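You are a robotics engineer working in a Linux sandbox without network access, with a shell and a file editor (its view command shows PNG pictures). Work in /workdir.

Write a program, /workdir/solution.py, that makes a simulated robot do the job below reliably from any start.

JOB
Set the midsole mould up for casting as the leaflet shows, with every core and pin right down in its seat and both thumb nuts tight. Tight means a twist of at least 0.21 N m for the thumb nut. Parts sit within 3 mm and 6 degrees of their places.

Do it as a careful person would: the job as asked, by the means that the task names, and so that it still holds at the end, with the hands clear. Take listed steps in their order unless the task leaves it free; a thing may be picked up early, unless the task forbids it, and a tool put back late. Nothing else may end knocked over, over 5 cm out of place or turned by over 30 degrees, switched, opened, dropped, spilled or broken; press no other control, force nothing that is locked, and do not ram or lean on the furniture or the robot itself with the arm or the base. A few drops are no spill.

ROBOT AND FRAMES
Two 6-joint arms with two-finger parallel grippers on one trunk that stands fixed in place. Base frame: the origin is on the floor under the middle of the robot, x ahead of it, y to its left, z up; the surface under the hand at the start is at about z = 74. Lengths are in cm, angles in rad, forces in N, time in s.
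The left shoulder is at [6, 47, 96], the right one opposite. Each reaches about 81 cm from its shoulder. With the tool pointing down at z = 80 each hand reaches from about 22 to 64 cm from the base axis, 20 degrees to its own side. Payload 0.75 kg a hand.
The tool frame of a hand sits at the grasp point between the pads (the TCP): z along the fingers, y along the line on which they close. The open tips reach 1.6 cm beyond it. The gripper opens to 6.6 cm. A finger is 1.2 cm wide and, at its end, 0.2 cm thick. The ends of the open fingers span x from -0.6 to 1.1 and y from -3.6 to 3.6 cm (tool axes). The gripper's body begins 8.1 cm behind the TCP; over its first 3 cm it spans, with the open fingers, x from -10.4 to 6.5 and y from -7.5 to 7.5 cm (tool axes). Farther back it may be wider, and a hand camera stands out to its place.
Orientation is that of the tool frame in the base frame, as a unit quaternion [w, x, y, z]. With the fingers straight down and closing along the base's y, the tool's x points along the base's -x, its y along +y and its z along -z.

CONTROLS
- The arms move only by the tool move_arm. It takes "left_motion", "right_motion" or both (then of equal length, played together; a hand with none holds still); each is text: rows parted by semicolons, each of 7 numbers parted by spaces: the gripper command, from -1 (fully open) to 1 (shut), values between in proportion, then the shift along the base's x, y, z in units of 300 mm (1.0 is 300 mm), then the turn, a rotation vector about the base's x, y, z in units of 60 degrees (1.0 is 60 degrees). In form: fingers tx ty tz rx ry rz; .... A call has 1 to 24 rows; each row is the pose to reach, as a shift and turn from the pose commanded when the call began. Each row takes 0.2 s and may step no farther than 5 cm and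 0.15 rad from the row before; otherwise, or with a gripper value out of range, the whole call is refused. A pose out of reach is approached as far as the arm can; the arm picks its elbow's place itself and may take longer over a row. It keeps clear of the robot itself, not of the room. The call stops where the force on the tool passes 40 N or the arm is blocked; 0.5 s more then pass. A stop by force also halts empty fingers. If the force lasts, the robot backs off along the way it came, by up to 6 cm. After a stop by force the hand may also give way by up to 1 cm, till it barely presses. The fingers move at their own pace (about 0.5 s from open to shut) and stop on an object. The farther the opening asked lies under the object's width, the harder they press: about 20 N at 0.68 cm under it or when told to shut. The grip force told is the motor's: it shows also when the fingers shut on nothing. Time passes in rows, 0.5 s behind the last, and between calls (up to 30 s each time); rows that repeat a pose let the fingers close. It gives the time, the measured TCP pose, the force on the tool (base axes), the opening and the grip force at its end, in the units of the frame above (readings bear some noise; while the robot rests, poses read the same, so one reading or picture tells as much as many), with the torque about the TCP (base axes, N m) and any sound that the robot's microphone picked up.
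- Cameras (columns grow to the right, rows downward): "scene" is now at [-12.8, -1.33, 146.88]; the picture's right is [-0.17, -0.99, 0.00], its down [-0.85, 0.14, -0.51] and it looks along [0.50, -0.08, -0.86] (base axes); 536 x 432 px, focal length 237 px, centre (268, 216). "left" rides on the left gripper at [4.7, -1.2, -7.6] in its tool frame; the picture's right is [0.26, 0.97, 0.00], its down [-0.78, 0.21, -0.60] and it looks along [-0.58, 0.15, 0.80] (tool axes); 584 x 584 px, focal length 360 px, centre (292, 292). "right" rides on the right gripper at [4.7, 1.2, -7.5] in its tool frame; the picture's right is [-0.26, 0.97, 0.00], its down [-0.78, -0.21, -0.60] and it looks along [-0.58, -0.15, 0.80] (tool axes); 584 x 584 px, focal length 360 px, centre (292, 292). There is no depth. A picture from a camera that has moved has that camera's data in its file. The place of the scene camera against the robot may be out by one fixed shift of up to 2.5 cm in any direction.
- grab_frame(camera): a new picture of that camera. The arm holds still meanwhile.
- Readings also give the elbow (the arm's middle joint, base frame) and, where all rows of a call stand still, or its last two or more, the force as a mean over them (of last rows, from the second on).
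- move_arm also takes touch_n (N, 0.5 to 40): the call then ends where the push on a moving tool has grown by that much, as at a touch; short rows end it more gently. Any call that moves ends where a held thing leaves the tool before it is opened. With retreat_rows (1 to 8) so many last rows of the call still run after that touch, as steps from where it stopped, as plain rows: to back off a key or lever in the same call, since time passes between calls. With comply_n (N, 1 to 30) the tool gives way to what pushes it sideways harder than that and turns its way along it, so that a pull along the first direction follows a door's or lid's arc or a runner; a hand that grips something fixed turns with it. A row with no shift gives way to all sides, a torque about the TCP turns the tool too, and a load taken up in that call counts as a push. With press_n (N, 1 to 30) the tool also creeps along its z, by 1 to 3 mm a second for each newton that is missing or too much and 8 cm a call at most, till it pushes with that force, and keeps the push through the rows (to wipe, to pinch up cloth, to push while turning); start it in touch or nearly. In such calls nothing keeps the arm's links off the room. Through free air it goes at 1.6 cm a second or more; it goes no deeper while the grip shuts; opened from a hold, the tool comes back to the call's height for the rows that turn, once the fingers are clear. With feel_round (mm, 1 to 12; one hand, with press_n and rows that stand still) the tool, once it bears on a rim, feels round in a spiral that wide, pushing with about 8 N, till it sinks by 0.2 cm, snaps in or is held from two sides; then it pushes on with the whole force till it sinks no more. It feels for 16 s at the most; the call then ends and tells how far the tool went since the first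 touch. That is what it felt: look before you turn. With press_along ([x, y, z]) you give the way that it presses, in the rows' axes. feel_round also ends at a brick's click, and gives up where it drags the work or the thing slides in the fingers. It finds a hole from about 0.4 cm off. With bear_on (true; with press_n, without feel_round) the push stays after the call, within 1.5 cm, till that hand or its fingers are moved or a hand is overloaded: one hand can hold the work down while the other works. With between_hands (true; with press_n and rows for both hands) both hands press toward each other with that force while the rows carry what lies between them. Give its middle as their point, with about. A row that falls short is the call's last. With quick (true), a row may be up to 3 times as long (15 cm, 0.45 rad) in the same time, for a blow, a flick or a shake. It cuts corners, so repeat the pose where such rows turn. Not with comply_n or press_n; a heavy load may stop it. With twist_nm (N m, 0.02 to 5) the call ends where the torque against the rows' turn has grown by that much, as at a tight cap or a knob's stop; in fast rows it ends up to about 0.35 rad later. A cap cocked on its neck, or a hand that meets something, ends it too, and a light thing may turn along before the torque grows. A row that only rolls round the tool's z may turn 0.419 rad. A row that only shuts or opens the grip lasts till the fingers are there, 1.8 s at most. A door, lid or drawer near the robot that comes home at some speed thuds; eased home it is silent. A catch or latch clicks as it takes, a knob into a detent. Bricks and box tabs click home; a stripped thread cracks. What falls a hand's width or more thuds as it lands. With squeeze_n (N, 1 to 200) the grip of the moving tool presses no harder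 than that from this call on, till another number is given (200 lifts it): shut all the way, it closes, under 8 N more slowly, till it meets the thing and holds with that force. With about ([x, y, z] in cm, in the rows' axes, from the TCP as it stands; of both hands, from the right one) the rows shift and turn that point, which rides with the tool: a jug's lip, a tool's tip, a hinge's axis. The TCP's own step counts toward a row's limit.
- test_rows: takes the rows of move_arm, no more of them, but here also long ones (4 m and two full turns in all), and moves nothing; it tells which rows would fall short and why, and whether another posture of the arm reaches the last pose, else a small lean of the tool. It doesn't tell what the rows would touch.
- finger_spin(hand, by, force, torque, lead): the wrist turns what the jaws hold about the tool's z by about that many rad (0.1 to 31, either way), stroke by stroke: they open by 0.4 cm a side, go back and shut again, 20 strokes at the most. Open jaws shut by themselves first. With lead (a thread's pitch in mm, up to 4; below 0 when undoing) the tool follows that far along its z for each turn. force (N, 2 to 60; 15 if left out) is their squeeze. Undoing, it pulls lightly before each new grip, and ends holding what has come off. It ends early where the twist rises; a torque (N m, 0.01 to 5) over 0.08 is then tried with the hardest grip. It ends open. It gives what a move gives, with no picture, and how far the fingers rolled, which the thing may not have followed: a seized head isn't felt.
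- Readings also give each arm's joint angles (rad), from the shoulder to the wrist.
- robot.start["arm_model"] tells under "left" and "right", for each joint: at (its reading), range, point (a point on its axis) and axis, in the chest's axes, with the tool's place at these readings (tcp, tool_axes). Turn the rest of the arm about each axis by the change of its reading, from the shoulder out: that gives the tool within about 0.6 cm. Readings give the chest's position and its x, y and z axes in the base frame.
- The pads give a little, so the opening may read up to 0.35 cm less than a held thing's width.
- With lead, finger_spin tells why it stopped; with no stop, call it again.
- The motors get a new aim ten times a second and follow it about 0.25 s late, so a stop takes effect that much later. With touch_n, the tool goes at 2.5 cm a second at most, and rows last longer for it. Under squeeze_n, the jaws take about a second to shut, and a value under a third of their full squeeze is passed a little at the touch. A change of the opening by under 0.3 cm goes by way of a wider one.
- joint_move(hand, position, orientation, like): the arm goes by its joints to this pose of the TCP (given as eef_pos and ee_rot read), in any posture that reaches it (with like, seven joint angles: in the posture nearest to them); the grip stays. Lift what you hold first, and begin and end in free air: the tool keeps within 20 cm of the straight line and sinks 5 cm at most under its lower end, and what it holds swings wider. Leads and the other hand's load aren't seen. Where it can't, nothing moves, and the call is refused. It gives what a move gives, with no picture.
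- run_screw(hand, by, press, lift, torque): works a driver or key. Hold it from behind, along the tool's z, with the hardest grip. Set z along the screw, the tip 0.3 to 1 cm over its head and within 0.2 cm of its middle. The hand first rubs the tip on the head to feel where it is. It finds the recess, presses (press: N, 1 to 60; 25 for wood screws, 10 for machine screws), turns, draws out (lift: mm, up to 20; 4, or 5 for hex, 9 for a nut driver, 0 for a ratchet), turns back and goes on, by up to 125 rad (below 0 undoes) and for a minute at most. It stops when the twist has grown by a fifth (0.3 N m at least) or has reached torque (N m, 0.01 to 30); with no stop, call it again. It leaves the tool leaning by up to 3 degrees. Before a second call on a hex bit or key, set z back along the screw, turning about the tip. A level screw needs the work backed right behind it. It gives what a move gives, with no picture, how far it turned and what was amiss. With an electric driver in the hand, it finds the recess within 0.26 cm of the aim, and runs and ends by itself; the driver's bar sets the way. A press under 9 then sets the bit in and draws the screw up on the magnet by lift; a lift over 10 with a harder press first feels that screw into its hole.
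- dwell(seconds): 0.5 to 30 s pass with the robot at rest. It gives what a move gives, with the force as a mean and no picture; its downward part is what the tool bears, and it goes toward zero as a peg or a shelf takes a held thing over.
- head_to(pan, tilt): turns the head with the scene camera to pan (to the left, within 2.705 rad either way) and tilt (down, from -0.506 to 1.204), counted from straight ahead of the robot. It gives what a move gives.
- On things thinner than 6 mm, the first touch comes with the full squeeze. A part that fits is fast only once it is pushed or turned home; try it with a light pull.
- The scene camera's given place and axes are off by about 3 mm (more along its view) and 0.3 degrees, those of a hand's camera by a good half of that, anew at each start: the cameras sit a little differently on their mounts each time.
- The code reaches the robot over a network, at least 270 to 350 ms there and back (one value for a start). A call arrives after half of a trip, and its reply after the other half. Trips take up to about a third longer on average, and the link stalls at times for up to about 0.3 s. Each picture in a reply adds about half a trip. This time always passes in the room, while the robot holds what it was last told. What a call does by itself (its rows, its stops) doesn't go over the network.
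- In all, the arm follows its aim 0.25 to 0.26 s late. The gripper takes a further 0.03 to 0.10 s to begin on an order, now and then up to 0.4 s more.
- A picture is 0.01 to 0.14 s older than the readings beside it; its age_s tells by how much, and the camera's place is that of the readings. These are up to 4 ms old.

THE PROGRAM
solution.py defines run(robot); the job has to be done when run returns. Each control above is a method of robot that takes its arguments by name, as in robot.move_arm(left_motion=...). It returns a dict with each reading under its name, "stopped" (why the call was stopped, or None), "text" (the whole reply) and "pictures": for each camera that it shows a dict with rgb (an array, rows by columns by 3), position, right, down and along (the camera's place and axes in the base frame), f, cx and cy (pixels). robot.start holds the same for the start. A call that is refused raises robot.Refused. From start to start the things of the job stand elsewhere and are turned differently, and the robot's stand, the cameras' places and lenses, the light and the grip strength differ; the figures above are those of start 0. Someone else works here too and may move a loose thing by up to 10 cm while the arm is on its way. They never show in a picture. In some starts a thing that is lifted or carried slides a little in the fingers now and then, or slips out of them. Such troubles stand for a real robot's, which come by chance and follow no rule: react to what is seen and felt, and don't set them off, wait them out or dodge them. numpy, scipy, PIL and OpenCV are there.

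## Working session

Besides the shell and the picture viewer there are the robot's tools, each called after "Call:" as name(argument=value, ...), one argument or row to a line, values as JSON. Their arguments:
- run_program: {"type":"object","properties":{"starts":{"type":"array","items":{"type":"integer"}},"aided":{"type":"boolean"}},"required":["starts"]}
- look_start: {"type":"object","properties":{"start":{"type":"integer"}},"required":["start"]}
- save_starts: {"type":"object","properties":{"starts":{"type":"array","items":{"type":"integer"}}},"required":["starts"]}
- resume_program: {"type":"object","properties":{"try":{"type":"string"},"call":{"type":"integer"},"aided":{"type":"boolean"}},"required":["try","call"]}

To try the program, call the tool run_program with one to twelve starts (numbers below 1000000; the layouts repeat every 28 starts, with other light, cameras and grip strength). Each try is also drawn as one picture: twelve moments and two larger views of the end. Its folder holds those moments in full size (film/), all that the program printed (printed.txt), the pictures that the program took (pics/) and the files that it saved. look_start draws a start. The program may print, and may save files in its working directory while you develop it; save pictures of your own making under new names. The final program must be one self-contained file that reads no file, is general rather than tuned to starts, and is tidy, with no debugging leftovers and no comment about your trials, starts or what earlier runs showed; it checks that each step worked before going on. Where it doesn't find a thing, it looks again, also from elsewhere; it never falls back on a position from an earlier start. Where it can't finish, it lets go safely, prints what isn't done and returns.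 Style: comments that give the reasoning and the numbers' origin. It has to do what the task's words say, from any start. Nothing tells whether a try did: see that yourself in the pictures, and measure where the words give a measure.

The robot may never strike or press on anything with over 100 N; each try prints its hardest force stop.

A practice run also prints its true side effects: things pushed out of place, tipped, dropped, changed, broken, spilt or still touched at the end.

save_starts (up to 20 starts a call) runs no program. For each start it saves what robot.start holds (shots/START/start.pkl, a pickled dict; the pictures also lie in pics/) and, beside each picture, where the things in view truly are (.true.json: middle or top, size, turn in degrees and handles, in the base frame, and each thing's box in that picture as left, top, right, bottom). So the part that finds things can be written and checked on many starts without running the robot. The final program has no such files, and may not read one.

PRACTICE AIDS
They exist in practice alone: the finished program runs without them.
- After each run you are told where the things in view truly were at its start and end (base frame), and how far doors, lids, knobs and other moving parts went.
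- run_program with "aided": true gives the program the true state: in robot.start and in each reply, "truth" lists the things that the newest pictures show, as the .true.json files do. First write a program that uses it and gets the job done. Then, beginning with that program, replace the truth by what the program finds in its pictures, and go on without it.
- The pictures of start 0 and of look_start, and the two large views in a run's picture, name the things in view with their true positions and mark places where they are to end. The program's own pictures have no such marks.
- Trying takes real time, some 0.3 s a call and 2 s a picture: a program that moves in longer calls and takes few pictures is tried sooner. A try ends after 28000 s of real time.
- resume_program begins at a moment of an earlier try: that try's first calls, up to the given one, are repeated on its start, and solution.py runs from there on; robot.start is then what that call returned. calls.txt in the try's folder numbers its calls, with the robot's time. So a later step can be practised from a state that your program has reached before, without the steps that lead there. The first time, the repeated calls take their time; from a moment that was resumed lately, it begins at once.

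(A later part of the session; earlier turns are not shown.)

```bash
cd /workdir; cat src/60_plan*; 
```

```text
# ---------------------------------------------------------------- choosing how to hold and where to look from

SPARE = 1.1                 # how much wider than a part the fingers open


def tool_axes(tilt, azimuth=0.0):
    """Fingers down, leaning by tilt toward the azimuth; the camera is on the side away from it."""
    return rotm(UP * azimuth) @ rotm((0, -tilt, 0)) @ np.diag([-1.0, 1.0, -1.0])


def hand_dots(arm, opening):
    """Points on the fingers and on the rest of the hand, in the tool's frame."""
    return finger_dots(opening), arm.body


def clearance(T, dots, solids, level=-np.inf):
    """The least gap between the hand at T and some solids. The fingers aren't tested against what stays under the
    level; the body, whose shape is known less well, counts as 0.5 cm larger."""
    fingers, body = (apply(T, points) for points in dots)
    least = 5.0
    for solid in solids:
        top = solid.points[:, 2].max()
        for points, larger in ((body, 0.5), (fingers, 0.0))[:1 + (top > level + 0.1)]:
            points = points[points[:, 2] < top + least + larger]
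            if len(points):
                least = min(least, solid.gap(points).min() - larger)
    # The robot keeps its hands off its own deck, which lies behind x = 17 and under z = 88.
    deck = min(np.maximum(points[:, 0] - 16.8, points[:, 2] - 87.8).min() for points in (fingers, body))
    return min(least, deck, body[:, 2].min() - BENCH - 0.5)


class Grips:
    """The ways to hold a kind of part: tool poses in its frame, with the width between the pads and a cost."""

    def __init__(self, kind):
        # The fingers close across the part's length, turned by one of these angles. An oval is so nearly round that
        # friction holds it at any angle.
        closings = {ARCH: [0, np.pi / 2], PLATE: [np.pi / 2, -np.pi / 2]}.get(
            kind, np.arange(-3, 5) * np.pi / 8 if kind.period else [0])
        ways = [(closing, rank, tilt, depth) for closing in closings for rank in range(len(kind.holds))
                for tilt in np.arange(-36, 36) * np.pi / 36 for depth in (0.8, 0.5, 0.25, 0.0)]
        self.poses = np.array([pose((*kind.body.middle[:2], kind.holds[rank]), tool_axes(tilt, closing)) @
                               pose(UP * depth - TIP) for closing, rank, tilt, depth in ways])
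        self.widths = np.ptp(kind.body.points @ self.poses[:, :3, 1].T, axis=0)
        self.costs = np.array([0.6 * abs(np.sin(closing)) + abs(np.sin(2 * closing)) + 0.4 * rank + 2 * (0.8 - depth) ** 2
                               for closing, rank, _, depth in ways])


class Site:
    """A pose of a part, as a place where one arm takes it or leaves it. Each grip can be used in every turn that
    leaves the part looking the same."""

    def __init__(self, bench, arm, part, T, grips, rise=3.5, wanted=None):
        kind = part.kind
        self.bench, self.arm, self.part, self.T = bench, arm, part, T
        self.grips, self.turns, self.known = grips, kind.turns, {}
        self.solids = bench.solids(part)
        self.level = bench.level_under(apply(T, kind.body.middle), part)
        if kind is PLATE:
            self.solids, self.level = self.solids + [PLATE_SLAB.at(T)], T[2, 3] + PLATE_THICKNESS
        self.tools = T @ kind.turns @ grips.poses[:, None]
        upward, height = self.tools[..., 2, :3], self.tools[..., 2, 3]
        floor = (height + upward @ TIP - 0.49 * np.abs(upward[..., 0]) - self.level -
                 (grips.widths[:, None] / 2 + 0.9) * np.abs(upward[..., 1]))
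        if abs(self.level - bench.mould[2, 3] - FLOOR) < 0.01:
            # The cavity is wide enough for the fingers, so its walls don't count. They may come down to its floor,
            # since a core that is well into its pocket drops the rest of the way.
            self.level, floor = bench.mould[2, 3], floor + 0.3
        likely = (floor > 0.28) & (upward[..., 2] < -0.45)
        if wanted is not None:
            likely &= wanted[:, None]
        tools = self.tools[likely]
        # Tilted a little with the camera low, the hand sees a part's foot and the hole under it.
        tilt = -np.arcsin(tools[:, 2, 0])
        self.costs = np.full(floor.shape, np.inf)
        q = arm.joints_for(tools)
        self.costs[likely] = (arm.strain(q) + 0.2 * arm.strain(arm.joints_for(raised(tools, rise))) +
                              np.where(tilt > 0.25, 2.0, 4.0) * (tilt - 0.25) ** 2 +
                              8 * np.maximum(0.55 - floor[likely], 0) ** 2 +
                              0.08 * np.fmax(arm.outreach(q) - arm.LIFTING_REACH, 0) * (kind is PLATE))
        self.bounds = self.costs.min(1)

    def best(self, grip):
        """The cost of a grip in its best turn, and that turn."""
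        if grip not in self.known:
            dots, best = hand_dots(self.arm, self.grips.widths[grip] + SPARE), (np.inf, None)
            for turn in np.argsort(self.costs[grip]):
                if self.costs[grip, turn] >= best[0]:
                    break
                gap = clearance(self.tools[grip, turn], dots, self.solids, self.level)
                cost = self.costs[grip, turn] + 6 * max(0.9 - gap, 0) ** 2
                if gap > 0.1 and cost < best[0]:
                    best = cost, self.turns[turn]
            self.known[grip] = best
        return self.known[grip]

    def can_lift(self, grip):
        return (self.part.kind is not PLATE or
                plan_drag(self.bench, self.arm, self.part, self.T, self.tools[grip, 0]) is not None)


class Move:
    """The cheapest way for one arm to take a part from one site to another, if there is one below a limit."""

    def __init__(self, part, source, target, limit=np.inf):
        self.part, self.arm, self.cost, self.final = part, source.arm, np.inf, True
        self.level = source.level
        grips = source.grips
        bounds = grips.costs + source.bounds + target.bounds
        for grip in np.argsort(bounds):
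            if bounds[grip] >= min(self.cost, limit):
                break
            (leave, leave_turn) = target.best(grip)
            if (leave < np.inf and grips.costs[grip] + leave + source.best(grip)[0] < min(self.cost, limit) and
                    source.can_lift(grip)):
                take, take_turn = source.best(grip)
                self.cost = grips.costs[grip] + leave + take
                self.grip, self.width = grips.poses[grip], grips.widths[grip]
                self.take_turn, self.leave_turn, self.goal = take_turn, leave_turn, target.T @ leave_turn


def plan_drag(bench, arm, part, T, tool):
    """The shortest free way to slide the plate from T to where the shoulder can lift it; None if there is none."""
    solids, dots = bench.solids(part), apply(T, part.kind.dots)
    dots = dots[dots[:, 2] > T[2, 3] + 0.3]

    def gaps(way):
        return np.array([solid.gap(dots + way).min() for solid in solids])

    needed = np.minimum(gaps(0 * UP) - 0.1, 1.5)
    directions = [-heading(arm.bearing(tool[:3, 3]) + turn) for turn in (0, 0.4, -0.4, 0.8, -0.8, 1.2, -1.2)]
    for length in np.arange(0, 15, 1.0):
        for direction in directions:
            way = length * direction
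            if (arm.outreach(arm.joints_for(pose(way) @ tool)) < arm.LIFTING_REACH and
                    bench.bears(apply(T, 0.6 * PLATE_SLAB.points) + way) and
                    all((gaps(part_way * direction) > needed).all() for part_way in np.arange(length, 0, -1.5))):
                return way
    return None


def free_spots(bench, part, near):
    """Poses in which a part could lie on the open bench, spot by spot outward from a point."""
    kind, solids = part.kind, bench.solids(part)
    for spot in sorted(scattered(upright((*near, BENCH)), 21, 3.0), key=lambda T: np.linalg.norm(T[:2, 3] - near)):
        poses = []
        for rest in kind.rests:
            span = 2 * np.pi if abs(rest[2, 2]) < 0.5 else kind.period or 0.1
            for yaw in np.arange(0, span - 0.01, np.pi / 6):
                T = spot @ upright((0, 0, 0), yaw_of(bench.mould) + yaw) @ rest
                dots = apply(T, kind.dots)
                if bench.bears(dots) and min(solid.gap(dots).min() for solid in solids) > (1.8 if kind is PLATE else 3):
                    poses.append(T)
        if poses:
            yield poses


def plan_move(bench, arms, parts, goal, rise):
    """The next move toward a goal for one of some like parts: straight there if that is handy enough, else to a spot
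    on the bench where either hand can take it in another way."""
    grips = Grips(parts[0].kind)
    best, least, ends = None, np.inf, []
    for part in parts:
        sources = [Site(bench, arm, part, part.T, grips) for arm in arms]
        targets = [Site(bench, arm, part, goal, grips, rise) for arm in arms]
        ends += [(part, source, target) for source in sources for target in targets
                 if source.bounds.min() + target.bounds.min() < np.inf]
        for source, target in zip(sources, targets):
            move = Move(part, source, target, least - 2 * part.failures)
            if move.cost < np.inf:
                best, least = move, move.cost + 2 * part.failures
    for part, source, target in sorted(ends, key=lambda end: end[1].bounds.min() + end[2].bounds.min()):
        # Setting a part down and taking it again is only worth it where it spares much awkwardness.
        extra = 4 + 2 * part.failures
        # Each arm works most easily about 27 cm ahead of its shoulder and as far inward.
        near = np.mean([site.arm.chain.shoulder[:2] * (1, 0.43) + (27, 0) for site in (source, target)], axis=0)
        for count, poses in zip(range(10), free_spots(bench, part, near)):
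            if source.bounds.min() + target.bounds.min() + extra >= least or (count >= 3 and least < np.inf):
                break
            for T in poses:
                first = Move(part, source, Site(bench, source.arm, part, T, grips, wanted=source.bounds < np.inf),
                             least - extra - target.bounds.min())
                if first.cost < np.inf:
                    second = Move(part, Site(bench, target.arm, part, T, grips, wanted=target.bounds < np.inf), target,
                                  least - extra - first.cost)
                    if second.cost < np.inf:
                        best, least, first.final = first, first.cost + second.cost + extra, False
    return best


def plan_aside(bench, arm):
    """Where the part in the hand can be put down on the bench, with the grip that it has."""
    part, dots = arm.load, hand_dots(arm, arm.width + SPARE)
    for poses in free_spots(bench, part, arm.chain.shoulder[:2] * (1, 0.55) + (30, 0)):
        poses = (np.array(poses)[:, None] @ part.kind.turns).reshape(-1, 4, 4)
        tools = poses @ inv(arm.held)
        costs = arm.strain(arm.joints_for(tools)) + 3 * (1 + tools[:, 2, 2])
        for k in np.argsort(costs)[:np.isfinite(costs).sum()]:
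            if apply(tools[k], dots[0])[:, 2].min() > BENCH and clearance(tools[k], dots, bench.solids(part)) > 0.5:
                return poses[k]
    raise Missing(f"there is no room to put the {part.kind.name} down")


def swung(T, centre, turns):
    """The poses that T takes when it is turned about the vertical through a centre."""
    return np.array([upright(centre, turn) @ pose(-centre) @ T for turn in turns])


def plan_stroke(bench, arm, nut, centre, opening):
    """The tool's pose at the beginning of a clockwise stroke on a nut that is down, and the stroke's angle. The nut
    has eight flats, so a stroke is a whole number of eighths."""
    dots, solids, choices = hand_dots(arm, opening), bench.solids(nut), []
    for eighths in (4, 3, 2):
        span = eighths * np.pi / 4
        for tilt in np.arange(0, 1.0, 0.1):
            for middle in arm.bearing(centre) + np.arange(-1.2, 1.21, 0.15):
                # The fingers' ends stay 0.45 over the plate and reach a little past the stud.
                T = pose(centre + UP * (0.55 + 0.25 * np.sin(tilt) + 0.35 * np.cos(tilt)),
                         tool_axes(tilt, middle + span / 2)) @ pose(0.35 * UP - TIP)
                poses = swung(T, centre, np.linspace(0.1, -span - 0.1, 9))
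                strain = arm.strain(arm.joints_for(np.array([poses, raised(poses, THREAD + 0.3)])))
                choices.append((strain.max() + 3 * tilt ** 2 + 0.4 * (4 - eighths), T, span, poses))
    for cost, T, span, poses in sorted(choices, key=lambda choice: choice[0]):
        if cost < np.inf and min(clearance(P, dots, solids, centre[2]) for P in poses) > 0.45:
            return T, span
    raise Missing("there is no room to turn the thumb nut")


def viewpoint(bench, arm, point, distance, slant=0.8, side=0.0):
    """A cost and a tool pose from which the hand's camera sees a point. The line of sight should lean by slant from
    the vertical and be turned by side from the arm's own bearing."""
    solids, dots, choices = bench.solids(), hand_dots(arm, arm.FULL_WIDTH), []
    for tilt in np.arange(-0.2, 0.9, 0.15):
        for turn in np.arange(-1.5, 1.6, 0.25):
            for lower in (0.0, 0.25):
                for further in (1.0, 1.25, 1.6):
                    axes = tool_axes(tilt, arm.bearing(point) + turn)
                    sight = axes @ rotm((0, lower, 0)) @ arm.mount[:3, 2]
                    choices.append((pose(point - further * distance * sight - axes @ arm.mount[:3, 3], axes),
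                                    6 * (np.arccos(-sight[2]) - slant) ** 2 + 2 * (turn - side) ** 2 + lower +
                                    3 * (further - 1)))
    poses, costs = (np.array(column) for column in zip(*choices))
    costs += arm.strain(arm.joints_for(poses))
    blocks = [solid for solid in solids if solid.gap(point) > 0.8]
    for k in np.argsort(costs)[:np.isfinite(costs).sum()]:
        eye = apply(poses[k], arm.mount[:3, 3])
        if (apply(poses[k], TIP)[2] > BENCH + 4 and not any(solid.hides(point, eye, 0.6) for solid in blocks) and
                clearance(poses[k], dots, solids) > (1.8 if arm.calibrated else 4.5)):
            return costs[k], poses[k]
    return np.inf, None


def plan_way(bench, arm, goal):
    """Joint values up, across and down to a tool pose. The way is as low as is safe, so that a part that slips
    doesn't fall far."""
    here, solids = arm.tool, bench.solids(arm.load)
    fingers, body = hand_dots(arm, max(arm.width, arm.opening))
    if arm.load is not None:
        fingers = np.vstack([fingers, apply(arm.held, arm.load.kind.dots)])
    step = 3.0 if arm.load is None else 2.2

    def lifted(T, height):
        for rise in np.arange(height - T[2, 3], 0.2, -1.0):
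            if arm.joints_for(raised(T, rise))[2] > 0.45:
                return raised(T, rise)
        return T

    for height in min(here[2, 3], goal[2, 3]) + np.arange(0, 24, 1.5):
        start, end = lifted(here, height), lifted(goal, height)
        across = arm.arc(start, end, step)
        if np.isnan(across).any():
            break
        poses = [start] + [arm.tool_at(q) for q in across]
        if all(apply(T, fingers)[:, 2].min() > BENCH + 2.5 and clearance(T, (fingers, body), solids) > 1.4
               for T in poses):
            # The arm follows 0.25 s late; a row's wait at each corner keeps it from cutting them.
            up = [] if start is here else [arm.line(here, start, 1.5), arm.joints_for(start)]
            down = [] if end is goal else [across[-1], arm.line(end, goal, 1.5)]
            return np.vstack(up + [across] + down)
    raise Setback("no free way")
```

```bash
cd /workdir; cat src/70_hands*; 
```

```text
# ---------------------------------------------------------------- handling

class Hands:
    """What the two hands can do at the bench. One works at a time; the other waits by its shoulder."""

    def __init__(self, robot):
        self.robot, self.bench = robot, Bench()
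        self.arms = [Arm(robot, "right"), Arm(robot, "left")]
        self.landmark = mould_edges         # the plate's edges take over once it is on
        self.seen = np.eye(4)               # how the mould was off its known pose in the last picture

    # ---- getting about

    def go(self, T):
        arm, path = self.arm, plan_way(self.bench, self.arm, T)
        arm.parked = False
        arm.follow(path, 2)
        arm.check_load()
        if np.abs(arm.q - path[-1]).max() > 0.15:
            raise Setback(f"the {arm.side} arm didn't get where it was sent")

    def park(self, arm):
        """Beside the bench, the hand hides nothing from the head and is out of the other's way."""
        if not arm.parked:
            shoulder = arm.chain.shoulder
            T = pose(shoulder + (21, -3 * np.sign(shoulder[1]), 3), tool_axes(0))
            arm.follow(arm.arc(arm.tool, T, 3.5) if self.bench.rack is None else plan_way(self.bench, arm, T), 2)
            arm.parked = True

    def use(self, arm):
        for other in self.arms:
            if other is not arm:
                self.park(other)
        self.arm = arm
        if not arm.calibrated:
            self.calibrate()

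    def view_of(self, point, distance, slant=0.8, side=0.0):
        """Looks at a point with whichever hand does so more easily; None if neither can."""
        choices = [(*viewpoint(self.bench, arm, point, distance, slant, side), arm) for arm in self.arms]
        cost, T, arm = min(choices, key=lambda choice: choice[0] + 1.5 * (choice[2] is not self.arm))
        if T is None:
            return None
        if not arm.calibrated:
            self.use(arm)
            return self.view_of(point, distance, slant, side)
        self.use(arm)
        try:
            self.go(T)
        except Setback:
            return None
        return self.sight()

    # ---- seeing

    def overview(self, pan=-0.15, tilt=0.8):
        for arm in self.arms:
            self.park(arm)
        self.robot.head_to(pan=pan, tilt=tilt)
        return View(self.robot.grab_frame(camera="scene")["pictures"]["scene"])

    def calibrate(self):
        """Three pictures of the mould, in unlike postures, tell the joints' errors."""
        arm, bench = self.arm, self.bench
        inward, good = -np.sign(arm.chain.shoulder[1]), 0
        arm.opening = arm.FULL_WIDTH
        for distance, slant, side in ((26, 0.7, 0.0), (18, 0.9, 0.6), (18, 1.1, -0.6), (22, 0.5, -0.3), (22, 1.0, 0.3)):
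            T = viewpoint(bench, arm, bench.mould[:3, 3], distance, slant, side * inward)[1]
            if T is None:
                continue
            self.go(T)
            view = arm.look()
            if not arm.mounted:
                arm.measure_mount(view)
            view.blocked_by(self.clutter())
            # From the head, the mould's two ends are hard to tell apart.
            unsure = not good and not any(other.calibrated for other in self.arms)
            poses = [bench.mould, bench.mould @ upright((0, 0, 0), np.pi)][:1 + unsure]
            fit, T = max(((view.find(self.landmark, T, arm.doubt(view, T), 0.03 if good else 0.14), T) for T in poses),
                         key=lambda pair: pair[0].count)
            if fit.share > 0.55 and fit.count > 60:
                bench.mould, good = T, good + 1
                arm.learn(view, fit, T)
            if good >= 3 and arm.mounted:
                arm.calibrated = True
                return
        raise Setback(f"the {arm.side} camera can't make out the mould")

    def clutter(self):
        """The parts that may hide the edges of the mould and the rack."""
        covered = self.landmark is not mould_edges
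        return [hull for part in self.bench.parts if not (part.kind is PLATE and covered) for hull in part.hulls]

    def sight(self):
        """A picture from the hand. The mould and the rack are bolted down, so they also tell where the hand is."""
        arm, bench = self.arm, self.bench
        view = arm.look()
        if arm.load is not None:
            arm.load.T = arm.tool @ arm.held
        view.blocked_by(self.clutter())
        fit = view.fit(self.landmark, bench.mould, arm.doubt(view, bench.mould))
        self.seen = np.eye(4)
        if fit.share > 0.55 and fit.count > 25:
            arm.learn(view, fit, bench.mould)
            self.seen = fit.T @ inv(bench.mould)
        elif apart(view.camera, bench.rack) < 35 and bench.rack_known:
            loose = spread(0.15, 0.15, 0.03, 0.001, 0.001, 0.003)
            fit = view.fit(rack_edges, bench.rack, arm.doubt(view, bench.rack) + loose)
            if fit.share > 0.55 and fit.count > 25:
                arm.learn(view, fit, bench.rack, loose)
                bench.move_rack(levelled(fit.T, bench.rack[2, 3]))
        if arm.load is not None:
            self.see_load(view)
        return view

    def see_rack(self):
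        bench = self.bench
        for slant, side in ((0.8, 0.0), (0.6, 0.6), (1.0, -0.6)):
            view = self.view_of(bench.rack[:3, 3], 22, slant, side)
            if view is not None:
                view.blocked_by([])
                loose = spread(1, 1, 0.03, 0.001, 0.001, 0.03)
                fit = view.find(rack_edges, bench.rack, self.arm.doubt(view, bench.rack) + loose, 0.1)
                if fit.share > 0.55 and fit.count > 40:
                    self.arm.learn(view, fit, bench.rack, loose)
                    bench.move_rack(levelled(fit.T, bench.rack[2, 3]))
                    bench.rack_known = True
                    bench.notice(view)
                    return
        raise Setback("the rack can't be made out")

    def see_load(self, view):
        """Finds the part in the fingers. Where it was gripped is known better than one picture can tell, so that
        is given up only if the part has clearly slid."""
        arm, kind = self.arm, self.arm.load.kind
        view.blocked_by([solid for solid in self.bench.solids(arm.load, MOULD_PIECES) if solid.radius > 5])
        tool, A = view.camera @ inv(arm.mount), adjoint(inv(arm.gripped) @ pose(TIP - 0.4 * UP))
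        expected = tool @ arm.gripped
        fit = view.fit(kind.edges, expected, A @ spread(0.08, 0.05, 0.08, 0.01, 0.015, 0.02) @ A.T, rounds=View.WIDE[1:])
        steps = np.arange(-0.9, 0.91, 0.15)
        pivot = pose(TIP - 0.4 * UP)
        poses = [tool @ pose((x, 0, z)) @ pivot @ twist((0, 0, 0, 0, lean, 0)) @ inv(pivot) @ arm.gripped
                 for x in steps for z in steps for lean in (-0.3, -0.15, 0, 0.15, 0.3)]
        slid = view.best_fit(kind.edges, expected, A @ spread(0.4, 0.06, 0.4, 0.015, 0.12, 0.03) @ A.T,
                             [expected] + view.best_of(kind.edges, poses, 2.0, 3, 0.3))
        if slid.count > 1.12 * fit.count + 2:
            fit, arm.gripped = slid, inv(tool) @ slid.T
        if fit.share < 0.35:
            raise Setback(f"the {kind.name} doesn't show in the fingers")
        arm.held, arm.load.T = inv(tool) @ fit.T, fit.T

    # ---- taking and leaving

    def take(self, move):
        self.use(move.arm)
        arm, bench, part, kind = self.arm, self.bench, move.part, move.part.kind
        part.T = part.T @ move.take_turn
        planned = part.T
        rise = apply(part.T, kind.body.points)[:, 2].max() + 1.5 - apply(part.T @ move.grip, TIP)[2]
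        arm.opening = move.width + SPARE
        self.go(raised(part.T @ move.grip, rise))
        for _ in range(3):
            view = self.sight()
            there = bench.measure(view, part, arm.doubt(view, part.T), 0.4 if part.racked else 1.2)
            if not there:
                bench.parts.remove(part)
            bench.notice(view)
            if not there or part not in bench.parts:
                raise Lost(planned[:3, 3], f"the {kind.name} isn't where it was")
            aim = part.T @ move.grip
            if apart(part.T, planned) > 1.0 or clearance(aim, hand_dots(arm, arm.opening), bench.solids(part), move.level) < 0:
                raise Setback(f"the {kind.name} calls for another grip")
            miss = untwist(inv(raised(aim, rise)) @ arm.tool)
            if np.linalg.norm(miss[:3]) < 1.0 and np.linalg.norm(miss[3:]) < 0.04:
                break
            arm.slide(raised(aim, rise))
        tip = apply(aim, TIP)
        arm.shift(TIP, tip + UP * (rise - 0.4), tip)
        arm.settle(TIP, tip, 0.1, 3)
        if np.linalg.norm(apply(arm.tool, TIP) - tip) > 0.45:
            raise Setback(f"the fingers don't get down to the {kind.name}")
        arm.grip(0)
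        # The pads give by about 0.15; the nut's flats and corners differ by 0.2.
        if not -0.45 < arm.width - move.width < 0.2:
            raise Setback(f"the fingers didn't close on the {kind.name}")
        held = inv(arm.tool) @ part.T
        held[1, 3] -= apply(held, kind.body.middle)[1]
        arm.load, arm.held, arm.gripped, arm.load_width = part, held, held, arm.width
        lift = max(2.0, bench.level_under(part.middle, part) + 1.5 - apply(part.T, kind.dots)[:, 2].min())
        part.loose = part.racked = False
        if arm.overloaded:
            way = plan_drag(bench, arm, part, part.T, arm.tool)
            if way is None:
                raise Setback("the cover plate lies too far out to be lifted")
            arm.follow(arm.line(arm.tool, pose(way) @ arm.tool, 0.7), 2)
        # The plate's weight bends the arm down by about 1 cm.
        arm.shift(TIP, apply(arm.tool, TIP) + UP * (lift + (kind is PLATE)))
        arm.check_load()
        self.sight()

    def let_go(self, part=None):
        """Opens the fingers and lifts them clear of the part that they were on."""
        arm = self.arm
        if arm.load is not None:
            part, arm.load = arm.load, None
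            part.T, part.loose = arm.tool @ arm.held, True
        top = apply(arm.tool, TIP)[2] + 1.0 if part is None else apply(part.T, part.kind.body.points)[:, 2].max()
        arm.grip(arm.opening or min(arm.width + SPARE, arm.FULL_WIDTH))
        arm.shift(TIP, np.r_[apply(arm.tool, TIP)[:2], top + 1.8])

    def hover(self, goal, offset):
        """Turns the part in the hand true, at an offset from its goal. Gives the goal as the last picture shows it."""
        arm = self.arm
        for _ in range(4):
            self.sight()
            target = self.seen @ goal
            turn = rotv(target[:3, :3].T @ arm.load.T[:3, :3])
            if not arm.load.kind.period:
                target = target @ upright((0, 0, 0), turn[2])
                turn[2] = 0
            if np.linalg.norm(turn) < (0.012 if arm.load.kind is PLATE else 0.025):
                break
            arm.slide(pose(offset) @ target @ inv(arm.held))
        return target

    def lay(self, goal):
        arm, part = self.arm, self.arm.load
        self.go(raised(goal, 1.8) @ inv(arm.held))
        self.hover(goal, 1.8 * UP)
        arm.shift(arm.held[:3, 3], goal[:3, 3] - 0.35 * UP, step=0.25, bear=True)
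        self.let_go()
        part.T = pose((*part.T[:2, 3], goal[2, 3]), goal[:3, :3])

    def sink(self, target, depth):
        """Feels the part in the hand down into a seat so deep, and tells whether it got there. The joints push with
        about 1 N for each mm that the command lies too deep, and 8 N upset a part in the fingers, so it goes by
        short steps. Where it is held up, it circles more and more widely."""
        arm, foot = self.arm, self.arm.held[:3, 3]
        left, stalls = depth, 0
        goals = [target + UP * depth, target + UP * (depth - 0.1) - 0.15 * arm.give(foot)]
        while stalls < 5:
            arm.shift(foot, *goals, step=0.2, bear=True)
            before, left = left, apply(arm.tool, foot)[2] - target[2]
            if left < 0.1 or (left < min(0.3, depth / 2) and stalls):
                return True
            stalls = 0 if left < before - 0.12 else stalls + 1
            left = min(left, before)
            goals = [target + UP * (left - 0.25) - 0.2 * arm.give(foot)]
            if stalls:
                middle = target + UP * left - 0.3 * arm.give(foot)
                goals = [middle + 0.07 * stalls * heading(angle) for angle in 2 * stalls + np.arange(0, 7, 0.6)] + [middle]
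        return False

    def insert(self, goal, depth):
        """Lowers the part in the hand into a seat so deep. If it doesn't go in, it is lifted and looked at again."""
        arm, kind = self.arm, self.arm.load.kind
        # An overloaded arm can mend a miss only outward, so the plate comes in a little short.
        short = 0.5 * (kind is PLATE) * heading(arm.bearing(goal[:3, 3]))
        self.go(pose(UP * (depth + 1.5) - short) @ goal @ inv(arm.held))
        for _ in range(5):
            target = self.hover(goal, UP * (depth + 1.2) - short / 2)[:3, 3]
            foot, above = arm.held[:3, 3], target + UP * (depth + 0.45)
            arm.shift(foot, above)
            arm.settle(foot, above, kind.play / 2, 4, 0.25)
            if self.sink(target, depth):
                return
            arm.shift(foot, target + UP * (depth + 1.0))
            arm.check_load()
        raise Setback(f"the {kind.name} doesn't go in")

    def put_away(self):
        """Gets rid of what is in the hand: on a free spot of the bench, or else on what lies right under it."""
        arm = self.arm
        try:
            if not arm.overloaded:
                arm.shift(TIP, apply(arm.tool, TIP) + 2.5 * UP)
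                return self.lay(plan_aside(self.bench, arm))
        except Setback:
            pass
        with suppress(Setback):
            height = np.inf
            while apply(arm.tool, TIP)[2] < height - 0.15:
                height = apply(arm.tool, TIP)[2]
                arm.shift(TIP, apply(arm.tool, TIP) - 0.6 * UP, bear=True)
        self.let_go()
```

```bash
cd /workdir; cat src/80_job*; cat dev/build.py dev/dbg.py dev/spy.py dev/ed.py
```

```text
# ---------------------------------------------------------------- the job

class Seat:
    """A place in the mould: the height of the part's foot there, and how far it has to go in."""

    def __init__(self, kind, place, height, depth):
        self.kind, self.offset, self.depth = kind, pose((*place, height)), depth
        self.part, self.done = None, False


def leaflet_steps():
    top = PLATE_THICKNESS
    return [[Seat(ARCH, ARCH_SEAT, -1.4, 0.6)],
            [Seat(BALL, BALL_SEAT, -1.4, 0.6)],
            [Seat(HEEL, HEEL_SEAT, -1.4, 0.6)],
            [Seat(GUIDE, place, -1.8, 1.8) for place in GUIDE_HOLES],
            [Seat(PLATE, (0, 0), 0.0, 2.6)],
            [Seat(NUT, place, top, 1.2) for place in STUDS],
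            [Seat(PIN, place, top - PIN.neck, PIN.neck) for place in PIN_HOLES],
            [Seat(BUSH, SPRUE_HOLE, top - BUSH.neck, BUSH.neck)]]


class Job(Hands):
    def __init__(self, robot):
        super().__init__(robot)
        self.steps = leaflet_steps()
        self.last_seen = None

    # ---- finding

    def survey(self):
        bench = self.bench
        for pan, tilt in ((-0.15, 0.8), (0.15, 0.7), (-0.45, 0.9), (0.5, 0.8)):
            view = self.overview(pan, tilt)
            if bench.lay_out(view):
                break
        else:
            raise Setback("the mould and the rack aren't to be seen")
        bench.find_plate(view)
        bench.notice(view)
        self.use(min(self.arms, key=lambda arm: np.linalg.norm(bench.rack[:3, 3] - arm.chain.shoulder)))
        self.see_rack()

    def at_hand(self, kind):
        return [part for part in self.bench.parts if part.kind is kind and part.loose and not part.vague]

    def inspect(self, kind):
        """Has a close look at what might be such a part, until one is."""
        bench = self.bench
        for _ in range(8):
            vague = [part for part in bench.parts if part.vague and part.kind.hue == kind.hue and part.failures < 3 and
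                     (part.kind is PLATE) == (kind is PLATE)]
            if self.at_hand(kind) or not vague:
                break
            part = min(vague, key=lambda part: np.linalg.norm(part.middle - self.arm.chain.shoulder) + 10 * part.failures)
            slant, side = ((0.8, 0.0), (0.4, 0.5), (0.7, -0.7))[part.failures]
            part.failures += 1
            view = self.view_of(part.middle, 22 if kind is PLATE else 17, slant, side)
            if view is not None and kind is PLATE:
                view.blocked_by(bench.screens(part))
                poses = [part.T, part.T @ upright((0, 0, 0), np.pi)]
                fit = max((view.find(PLATE.edges, T, self.arm.doubt(view, T) + resting(T, T[:3, 3], 1.5, 0.04, 0.003, 0.1),
                                     0.12) for T in poses), key=lambda fit: fit.count)
                if fit.share > 0.6:
                    part.T, part.vague, part.failures = fit.T, False, 0
            elif view is not None:
                bench.notice(view)
        return self.at_hand(kind)

    def sweep(self, kind, points, near):
        """Looks at these points with the hands' cameras, the nearest first, until such a part turns up."""
        while len(points) and not self.inspect(kind):
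            point = points[np.linalg.norm(points - near, axis=1).argmin()]
            view = self.view_of(point, 21, 0.4)
            done = np.linalg.norm(points - point, axis=1) < (6 if view is None else 2)
            if view is not None:
                self.bench.notice(view)
                done |= self.bench.shows(view, points) & (np.linalg.norm(points - view.camera[:3, 3], axis=1) < 32)
            points = points[~done]
        return self.inspect(kind)

    def find(self, kind):
        """The loose parts of a kind. Where none is known, it looks where one was last seen, then from the head,
        then where the head can't see, and then everywhere."""
        bench = self.bench
        if self.inspect(kind):
            return self.at_hand(kind)
        near = bench.mould[:3, 3] if self.last_seen is None else self.last_seen
        points = np.array([(x, y, bench.level_under(np.array([x, y, 0.0])) + 1.0)
                           for x, y in View.GRID[::8, ::8][bench.top[::8, ::8]]])
        points = points[LEAFLET_WEDGE.at(bench.leaflet).gap(points) > 0]
        if self.last_seen is not None and kind is not PLATE:
            if self.sweep(kind, points[np.linalg.norm((points - near)[:, :2], axis=1) < 8], near):
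                return self.at_hand(kind)
        view = self.overview()
        bench.notice(view)
        if kind is PLATE:
            bench.find_plate(view)
        elif not self.sweep(kind, points[~bench.shows(view, points)], near):
            self.sweep(kind, points, near)
        if not self.inspect(kind):
            raise Missing(f"no {kind.name} is to be found")
        return self.at_hand(kind)

    def study(self, part):
        """An oval's turn shows well only at a slant, and from two sides."""
        for side in (0.7, -0.7, 0.0):
            if part.yaw_doubt < 0.018:
                break
            view = self.view_of(part.middle, 14, 0.95, side)
            if view is not None and not self.bench.measure(view, part, self.arm.doubt(view, part.T)):
                self.bench.parts.remove(part)
                self.bench.notice(view)
                raise Lost(part.middle, f"the {part.kind.name} isn't where it was")

    # ---- one seat

    def height_in(self, view, seat):
        """How high a picture shows a seat's part to stand over its place; None if it doesn't show it there."""
        part, T = seat.part, self.seen @ self.bench.mould @ seat.offset
        T = T @ upright((0, 0, 0), yaw_of(inv(T) @ part.T))
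        view.blocked_by(self.bench.screens(part))
        starts = [raised(T, height) for height in np.arange(0, seat.depth + 0.1, 0.3)]
        cov = resting(T, T[:3, 3], 0.05, 0.5, 0.01, part.yaw_doubt)
        fit = view.best_fit(part.kind.edges, T, cov, starts)
        if fit.share < 0.5:
            return None
        part.T = inv(self.seen) @ fit.T
        return fit.T[2, 3] - T[2, 3]

    def bring(self, seat):
        """Takes a part to its seat, or one stage on the way there."""
        bench, kind = self.bench, seat.kind
        parts = self.find(kind)
        if kind in (BALL, HEEL):
            self.study(parts[0])
        move = plan_move(bench, self.arms, parts, bench.mould @ seat.offset, seat.depth + 1.4)
        if move is None:
            raise Missing(f"the {kind.name} can't be gripped where it lies")
        arm, part, goal = move.arm, move.part, move.goal
        part.failures += 1
        self.take(move)
        part.failures -= 1
        if not move.final:
            return self.lay(goal)
        if kind is PLATE:
            # The plate will hide the mould, so the hand takes its bearings short of it.
            self.go(raised(pose(-10 * unit(arm.tool[:3, 0] * (-1, -1, 0))) @ goal, 6.5) @ inv(arm.held))
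            self.sight()
        if kind is NUT:
            self.start_thread(goal, seat.depth)
        else:
            self.insert(goal, seat.depth)
        self.let_go()
        part.loose, seat.part, self.last_seen = False, part, None
        if kind is PLATE:
            self.landmark = PLATE.edges

    def fill(self, seat):
        if seat.part is None:
            self.bring(seat)
        if seat.part is not None:
            if seat.kind is NUT:
                self.tighten(seat)
            self.confirm(seat)
            seat.done = True

    def confirm(self, seat):
        part = seat.part
        height = self.height_in(self.sight(), seat)
        if height is None or height > 0.18:
            view = self.view_of(part.middle, 13, 0.9, 0.5)
            height = None if view is None else self.height_in(view, seat)
        if height is None or height > 0.18:
            part.loose, seat.part = True, None
            raise Setback(f"the {part.kind.name} isn't down in its seat")

    # ---- the thumb nuts

    def start_thread(self, goal, depth):
        """Sets the nut on its stud and gives it a first turn, bearing down so that the thread takes."""
        arm, centre = self.arm, goal[:3, 3]
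        goals = swung(raised(goal, THREAD), centre, np.arange(0, 0.9, 0.1))
        strains = arm.strain(arm.joints_for(goals @ inv(arm.held)))
        self.insert(goals[np.cumprod(strains <= strains[0] + 0.7).sum() - 1], depth - THREAD)
        path = arm.joints_for(swung(raised(arm.tool, -0.4), apply(arm.tool, arm.held[:3, 3]), -np.arange(0, 1.7, 0.1)))
        count = max(1, np.cumprod(arm.strain(path) < 3).sum())
        arm.follow(path[:count], bear=True)

    def tighten(self, seat):
        """Runs the nut down stroke by stroke, and then turns it on until the fingers ride up on its corners."""
        arm, nut, centre = self.arm, seat.part, apply(self.bench.mould, seat.offset[:3, 3])
        # The hand strays by up to 0.6 on its way back round the nut.
        opening = NUT.width + 1.7
        first, span = plan_stroke(self.bench, arm, nut, centre, opening)
        turns, pad = np.linspace(0, -span, int(span / 0.11) + 1), TIP - 0.35 * UP
        arm.opening = opening
        self.go(raised(first, THREAD + 2.0))
        height, turned, look_at = THREAD, 0.0, 0.0
        # A little over six turns take a nut down.
        while turned < 3 * 2 * np.pi * THREAD / PITCH:
            if turned >= look_at:
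                height = self.height_in(self.sight(), seat)
                if height is None:
                    nut.loose, seat.part = True, None
                    raise Setback("the thumb nut has come off its stud")
                height, look_at = np.clip(height, 0, THREAD), turned + 2 * np.pi
                poses = self.seen @ swung(first, centre, turns)
            grip = apply(raised(poses[0], height), pad)
            arm.settle(pad, grip, 0.12, 3, 0.2)
            arm.grip(0)
            if not -0.45 < arm.width - NUT.width < 0.2:
                raise Setback("the fingers didn't close on the thumb nut")
            stroke = raised(poses, height - 0.25 * (height > THREAD - 0.2))
            if height < 0.15 and look_at == np.inf:
                if self.wrench(stroke):
                    return self.let_go(nut)
            else:
                arm.follow(arm.joints_for(stroke), bear=True, twist_nm=0.25)
                if arm.reading["stopped"]:
                    look_at = np.inf if height < 0.15 else 0.0
            done = np.argmin([np.linalg.norm(rotv(T[:3, :3].T @ arm.tool[:3, :3])) for T in stroke])
            turned += max(-turns[done], 0.5)
            height = max(0, height + turns[done] * PITCH / (2 * np.pi))
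            arm.grip(opening)
            arm.follow(arm.joints_for(raised(poses[done::-1], height + 0.1)))
        raise Missing("the thumb nut doesn't come tight")

    def wrench(self, stroke):
        """Turns in small steps; tells whether the nut withstood the grip. Prising the fingers open on its corners
        takes over 0.35 N m; the wrist's own friction reads as about 0.1 N m."""
        arm, least = self.arm, np.inf
        for q in arm.joints_for(stroke[1:]):
            least = min(least, arm.width)
            arm.follow([q], 2, bear=True)
            if arm.width > least + 0.09 and arm.torque[2] > 0.33:
                return True
        return False

    def recover(self):
        arm = self.arm
        if arm.load is not None and arm.width < arm.load_width - 0.5:
            self.last_seen = apply(arm.tool, TIP)
            self.bench.parts.remove(arm.load)
            arm.load = None
        with suppress(Setback):
            self.let_go() if arm.load is None else self.put_away()

    def work(self):
        self.survey()
        for seats in self.steps:
            # The hand leans over what is nearer to it, so far seats come first.
            for seat in sorted(seats, key=lambda seat: -apart(self.bench.mould @ seat.offset, pose(self.arm.chain.shoulder))):
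                for _ in range(8):
                    try:
                        self.fill(seat)
                    except Missing:
                        raise
                    except (Setback, self.robot.Refused) as setback:
                        print(setback)
                        if isinstance(setback, Lost):
                            self.last_seen = setback.place
                        self.recover()
                    if seat.done:
                        break
                else:
                    raise Missing(f"the {seat.kind.name} couldn't be seated")


def run(robot):
    job = Job(robot)
    try:
        job.work()
    except (Setback, robot.Refused) as setback:
        print("Gave up:", setback)
        job.recover()
    left = [seat.kind.name for seats in job.steps for seat in seats if not seat.done]
    if left:
        print("Not done:", ", ".join(left))
    for arm in job.arms:
        with suppress(Setback, robot.Refused):
            job.park(arm)
"""build.py [dbg [RUN N]]: concatenates src/*.py (+ dev extras) into solution.py"""
import glob,sys
src=''.join(open(f).read() for f in sorted(glob.glob('/workdir/src/*.py')))
if sys.argv[1:]:
    src+='\n\n'+open('/workdir/dev/spy.py').read()
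    if sys.argv[2:]: src+='\nREPLAY=(%r,%s)\n'%(sys.argv[2],sys.argv[3])
    for f in sys.argv[1].split(','): src+='\n'+open('/workdir/dev/'+f+'.py').read()
open('/workdir/solution.py','w').write(src)
compile(src,'solution.py','exec'); print(len(src.splitlines()),'lines')
# ---- development only: tracing
import time as _time
_T = []; _S = {}
def _tr(*a):
    r = _S['robot']; _T.append('%4d %5.0f ' % (r.n, r.log[-1]['out'].get('t', 0)) + ' '.join(str(x) for x in a))
    if _S.get('echo'): print(_T[-1])
def _true(kind, p):
    ts = _S['robot'].things(kind.name)
    if not ts: return ''
    t = min(ts, key=lambda t: np.linalg.norm(np.array(t['centre']) - p)); return 'TRUE %s y%d t%d' % (t['centre'], t['yaw'], t['tilt'])
def _wrap(cls, name, after=None, before=None):
    old = getattr(cls, name)
    def new(self, *a, **k):
        ctx = before(self, *a, **k) if before else None
        try: out = old(self, *a, **k)
        except Setback as e:
            if not hasattr(e, 'told'): e.told = 1; _tr('SETBACK in', name, ':', str(e)[:150])
            raise
        if after: after(self, out, ctx, *a, **k)
        return out
    setattr(cls, name, new)
def _mm(v): return np.round(np.array(v) * 10, 1)
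def _desc(arm, T): return 'tilt%.2f az%.2f st%.1f' % (-np.arcsin(T[2, 0]), np.arctan2(-T[0, 1], T[1, 1]), arm.strain(arm.joints_for(T)))
def _keep(view, what, T):
    _S['robot'].log[view.n].setdefault('fits', []).append((what, inv(view.camera) @ T)); _S['robot'].log[view.n]['depth'] = view.hand.astype(np.float16)
_fit = View.fit
def _fit2(self, shape, *a, **k):
    f = _fit(self, shape, *a, **k); f.shape = shape; self.fits = getattr(self, 'fits', []) + [f]; return f
View.fit = _fit2
def _best(view, shape, since=0):
    fs = [f for f in getattr(view, 'fits', [])[since:] if f.shape == shape]
    f = max(fs, key=lambda f: f.count) if fs else None
    return '%.2f/%d' % (f.share, f.count) if f else '-'
def _looked(s, v, c): v.n = _S['robot'].n
_wrap(Arm, 'look', _looked)
_wrap(Arm, 'learn', lambda s, o, c, view, fit, real, *a: (_tr('   learn', s.side[0], 'rack' if a else 'mould', '%.2f/%d' % (fit.share, fit.count), 'innov', _mm(c), 'rest', _mm((fit.T - real)[:3, 3])),
      _keep(view, 'rack' if a else 'mould' if fit.shape is mould_edges else 'cover plate', fit.T)), lambda s, view, fit, real, *a: (fit.T - real)[:3, 3])
_wrap(Arm, 'measure_mount', lambda s, o, c, v: _tr('   mount', s.mounted, _mm((s.mount - s.given_mount)[:3, 3])))
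_wrap(Arm, 'settle', lambda s, o, c, point, goal, *a: _tr('   settle', _mm(c[1] - goal), '->', _mm(apply(s.tool, point) - goal), _S['robot'].n - c[0], 'F', s.force), lambda s, point, *a: (_S['robot'].n, apply(s.tool, point)))
_wrap(Arm, 'shift', lambda s, o, c, point, *goals, **k: k.get('bear') and _tr('   push' if len(goals) < 4 else '   circle', _mm(apply(s.tool, point) - goals[-1]), 'goal z %.2f' % goals[-1][2], 'F', s.force, 'w', s.width, _true(s.load.kind, apply(s.tool, point)) if s.load else ''))
_wrap(Arm, 'grip', lambda s, o, c, w: w == 0 and _tr('   shut', s.width, s.reading[s.side + '_gripper_force']))
_wrap(Arm, 'send')
_wrap(Arm, 'follow', lambda s, o, c, *a, **k: k.get('bear') and _tr('   turn', 'w', s.width, 'T', s.torque, 'F', s.force, (s.reading['stopped'] or '')[:20], _true(NUT, apply(s.tool, TIP))))
_wrap(Bench, 'measure', lambda s, o, c, view, part, *a: (_tr('   measure', part.kind.name, o, _best(view, part.kind.edges), 'moved', _mm((part.T - c)[:3, 3]), 'at', part.T[:3, 3].round(1), 'yaw %.1f+-%.1f' % (np.degrees(yaw_of(part.T)), np.degrees(part.yaw_doubt)), _true(part.kind, part.middle)), _keep(view, part.kind.name, part.T)), lambda s, view, part, *a: part.T)
def _noticed(s, o, c, view):
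    for p in c:
        if p not in s.parts: _tr('   gone', p.kind.name, p.T[:3, 3].round(1))
    for p in s.parts:
        if p not in c:
            _tr('   new', p.kind.name, p.T[:3, 3].round(1), 'yaw %.0f lean %.0f' % (np.degrees(yaw_of(p.T)), np.degrees(lean_of(p.T))), '' if p.vague else _true(p.kind, p.middle))
            if not p.vague: _keep(view, p.kind.name, p.T)
_wrap(Bench, 'notice', _noticed, lambda s, view: list(s.parts))
_wrap(Bench, 'lay_out', lambda s, o, c, v: _tr('layout', o, *[(T[:3, 3].round(1), round(np.degrees(yaw_of(T)), 1)) for T in (s.mould, s.rack, s.leaflet) if T is not None]))
_wrap(Hands, 'see_load', lambda s, o, c, view: (_tr('   load', _best(view, s.arm.load.kind.edges), 'SLID' if s.arm.gripped is not c else '', 'vs grip', _mm((s.arm.held - c)[:3, 3]), 'lean %.1f yaw %.1f' % (np.degrees(lean_of(s.arm.load.T)), np.degrees(yaw_of(s.arm.load.T))), _true(s.arm.load.kind, s.arm.load.middle)), _keep(view, s.arm.load.kind.name, s.arm.load.T)), lambda s, v: s.arm.gripped)
_wrap(Hands, 'take', None, lambda s, m: _tr('TAKE', m.part.kind.name, m.arm.side, 'cost %.1f' % m.cost, _desc(m.arm, m.part.T @ m.take_turn @ m.grip), '|', _desc(m.arm, m.goal @ m.grip), 'tip', apply(m.grip, TIP).round(1), '' if m.final else 'RELAY %s' % m.goal[:2, 3].round()))
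_wrap(Hands, 'insert', lambda s, o, c, g, d: _tr(' inserted'), lambda s, g, d: _tr(' insert at', (inv(s.bench.mould) @ g)[:3, 3].round(1)))
_wrap(Hands, 'view_of', None, lambda s, p, *a: _tr(' view of', np.round(p, 1), a))
_wrap(Job, 'height_in', lambda s, o, c, view, seat: (_tr('   height', seat.kind.name, None if o is None else round(o * 10, 1), _best(view, seat.kind.edges, c), 'yaw %.1f' % np.degrees(yaw_of(inv(s.bench.mould) @ seat.part.T)), _true(seat.kind, seat.part.middle)), _keep(view, seat.kind.name, s.seen @ seat.part.T)), lambda s, view, seat: len(getattr(view, 'fits', [])))
for _n in ('lay', 'overview', 'calibrate', 'recover', 'tighten', 'wrench', 'sweep', 'confirm', 'find', 'study', 'survey'):
    _wrap(Job, _n, None, (lambda n: lambda s, *a: _tr(' ' + n) if n not in ('find', 'study', 'confirm', 'sweep') else None)(_n))
_run = run
def _job(robot):
    _S['robot'] = robot; t = _time.process_time()
    try: _run(robot)
    finally:
        open('trace.txt', 'w').write('\n'.join(_T) + '\n'); print('calls', robot.n, 'cpu %.0f' % (_time.process_time() - t), 'setbacks', sum('SETBACK' in l for l in _T))
run = spied(_job, REPLAY if 'REPLAY' in globals() else None)
_wrap(Hands, 'sink', lambda s, o, c, t, d: _tr('  sink', s.arm.load.kind.name, o, _S['robot'].n - c), lambda s, t, d: (_tr('  mouth at %.2f floor %.2f' % (t[2] + d, t[2]), 'give', s.arm.give(s.arm.held[:3, 3]).round(2), 'reach %.0f' % s.arm.outreach(s.arm.q)), _S['robot'].n)[1])
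# ---- development only
import pickle as _pk, glob as _gl, copy as _cp, traceback as _tb
np.set_printoptions(precision=3, suppress=True, linewidth=200)
def _strip(o):
    o = dict(o); o['pictures'] = {k: {a: b for a, b in p.items() if a != 'rgb'} for k, p in o.get('pictures', {}).items()}
    return o
class _Refused(Exception): pass
class EndOfLog(BaseException): pass
class Spy:
    """Logs every call. With replay=(run prefix, n), the first n calls are answered from that run's log."""
    def __init__(s, robot, replay=None):
        s.robot, s.log, s.n, s.old, s.upto = robot, [], 0, [], 0
        s.Refused = robot.Refused if robot else _Refused
        if replay:
            folder = sorted(_gl.glob('/workdir/runs/' + replay[0] + '*'))[0]
            s.old = _pk.load(open(folder + '/log.pkl', 'rb')); s.upto = len(s.old) - 1 if replay[1] is None else replay[1]
            s.folder = folder
            s.start = s.load(0); s.log.append(s.old[0])
        else:
            s.start = robot.start; s.keep('start', {}, s.start)
    def load(s, n):
        e = s.old[n]; o = _cp.deepcopy(e['out'])
        for k, p in o['pictures'].items(): p['rgb'] = cv2.imdecode(e['jpg'][k], 1)
        return o
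    def keep(s, name, kw, out):
        s.log.append(dict(name=name, kw=kw, out=_strip(out), jpg={k: cv2.imencode('.webp', p['rgb'], [cv2.IMWRITE_WEBP_QUALITY, 101])[1] if 0 else cv2.imencode('.png', p['rgb'], [cv2.IMWRITE_PNG_COMPRESSION, 1])[1] for k, p in out.get('pictures', {}).items()}))
    def __getattr__(s, name):
        def call(**kw):
            if s.n < s.upto:
                s.n += 1
                assert s.old[s.n]['name'] == name, (s.n, s.old[s.n]['name'], name)
                s.log.append(s.old[s.n]); return s.load(s.n)
            if s.robot is None: raise EndOfLog()
            out = getattr(s.robot, name)(**kw); s.n += 1; s.keep(name, kw, out)
            return out
        return call
    def things(s, name):
        for e in s.log[::-1]:
            T = e['out'].get('truth'); T = T['things'] if isinstance(T, dict) else T
            got = [t for t in T or [] if t['name'] == name]
            if got: return got
        return []
    def dump(s): _pk.dump(s.log, open('log.pkl', 'wb'))
def spied(job, replay=None):
    def run(robot):
        spy = Spy(robot, replay)
        try: job(spy)
        except Exception: _tb.print_exc(file=__import__('sys').stdout)
        finally: spy.dump()
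    return run
import glob
def sub(prefix,old,new):
    f=glob.glob('/workdir/src/'+prefix+'*.py')[0]; s=open(f).read()
    assert s.count(old)==1,(prefix,s.count(old),old[:80])
    open(f,'w').write(s.replace(old,new))
def block(prefix,first,nxt,new):
    """replace from the line starting with `first` up to (not including) `nxt`"""
    f=glob.glob('/workdir/src/'+prefix+'*.py')[0]; s=open(f).read()
    assert s.count(first)==1,(prefix,s.count(first),first)
    a=s.index(first); b=len(s) if nxt is None else s.index(nxt,a+1)
    open(f,'w').write(s[:a]+new+s[b:])
```

```bash
cd /workdir; python3 dev/build.py dbg; (timeout 500 python3 dev/p1.py 11 12 21 > /tmp/p1.txt 2>&1 &) ; ls runs | tail -5
```

```text
2247 lines
023_start38
023_start40
023_start66
023_start94
024_start0
```

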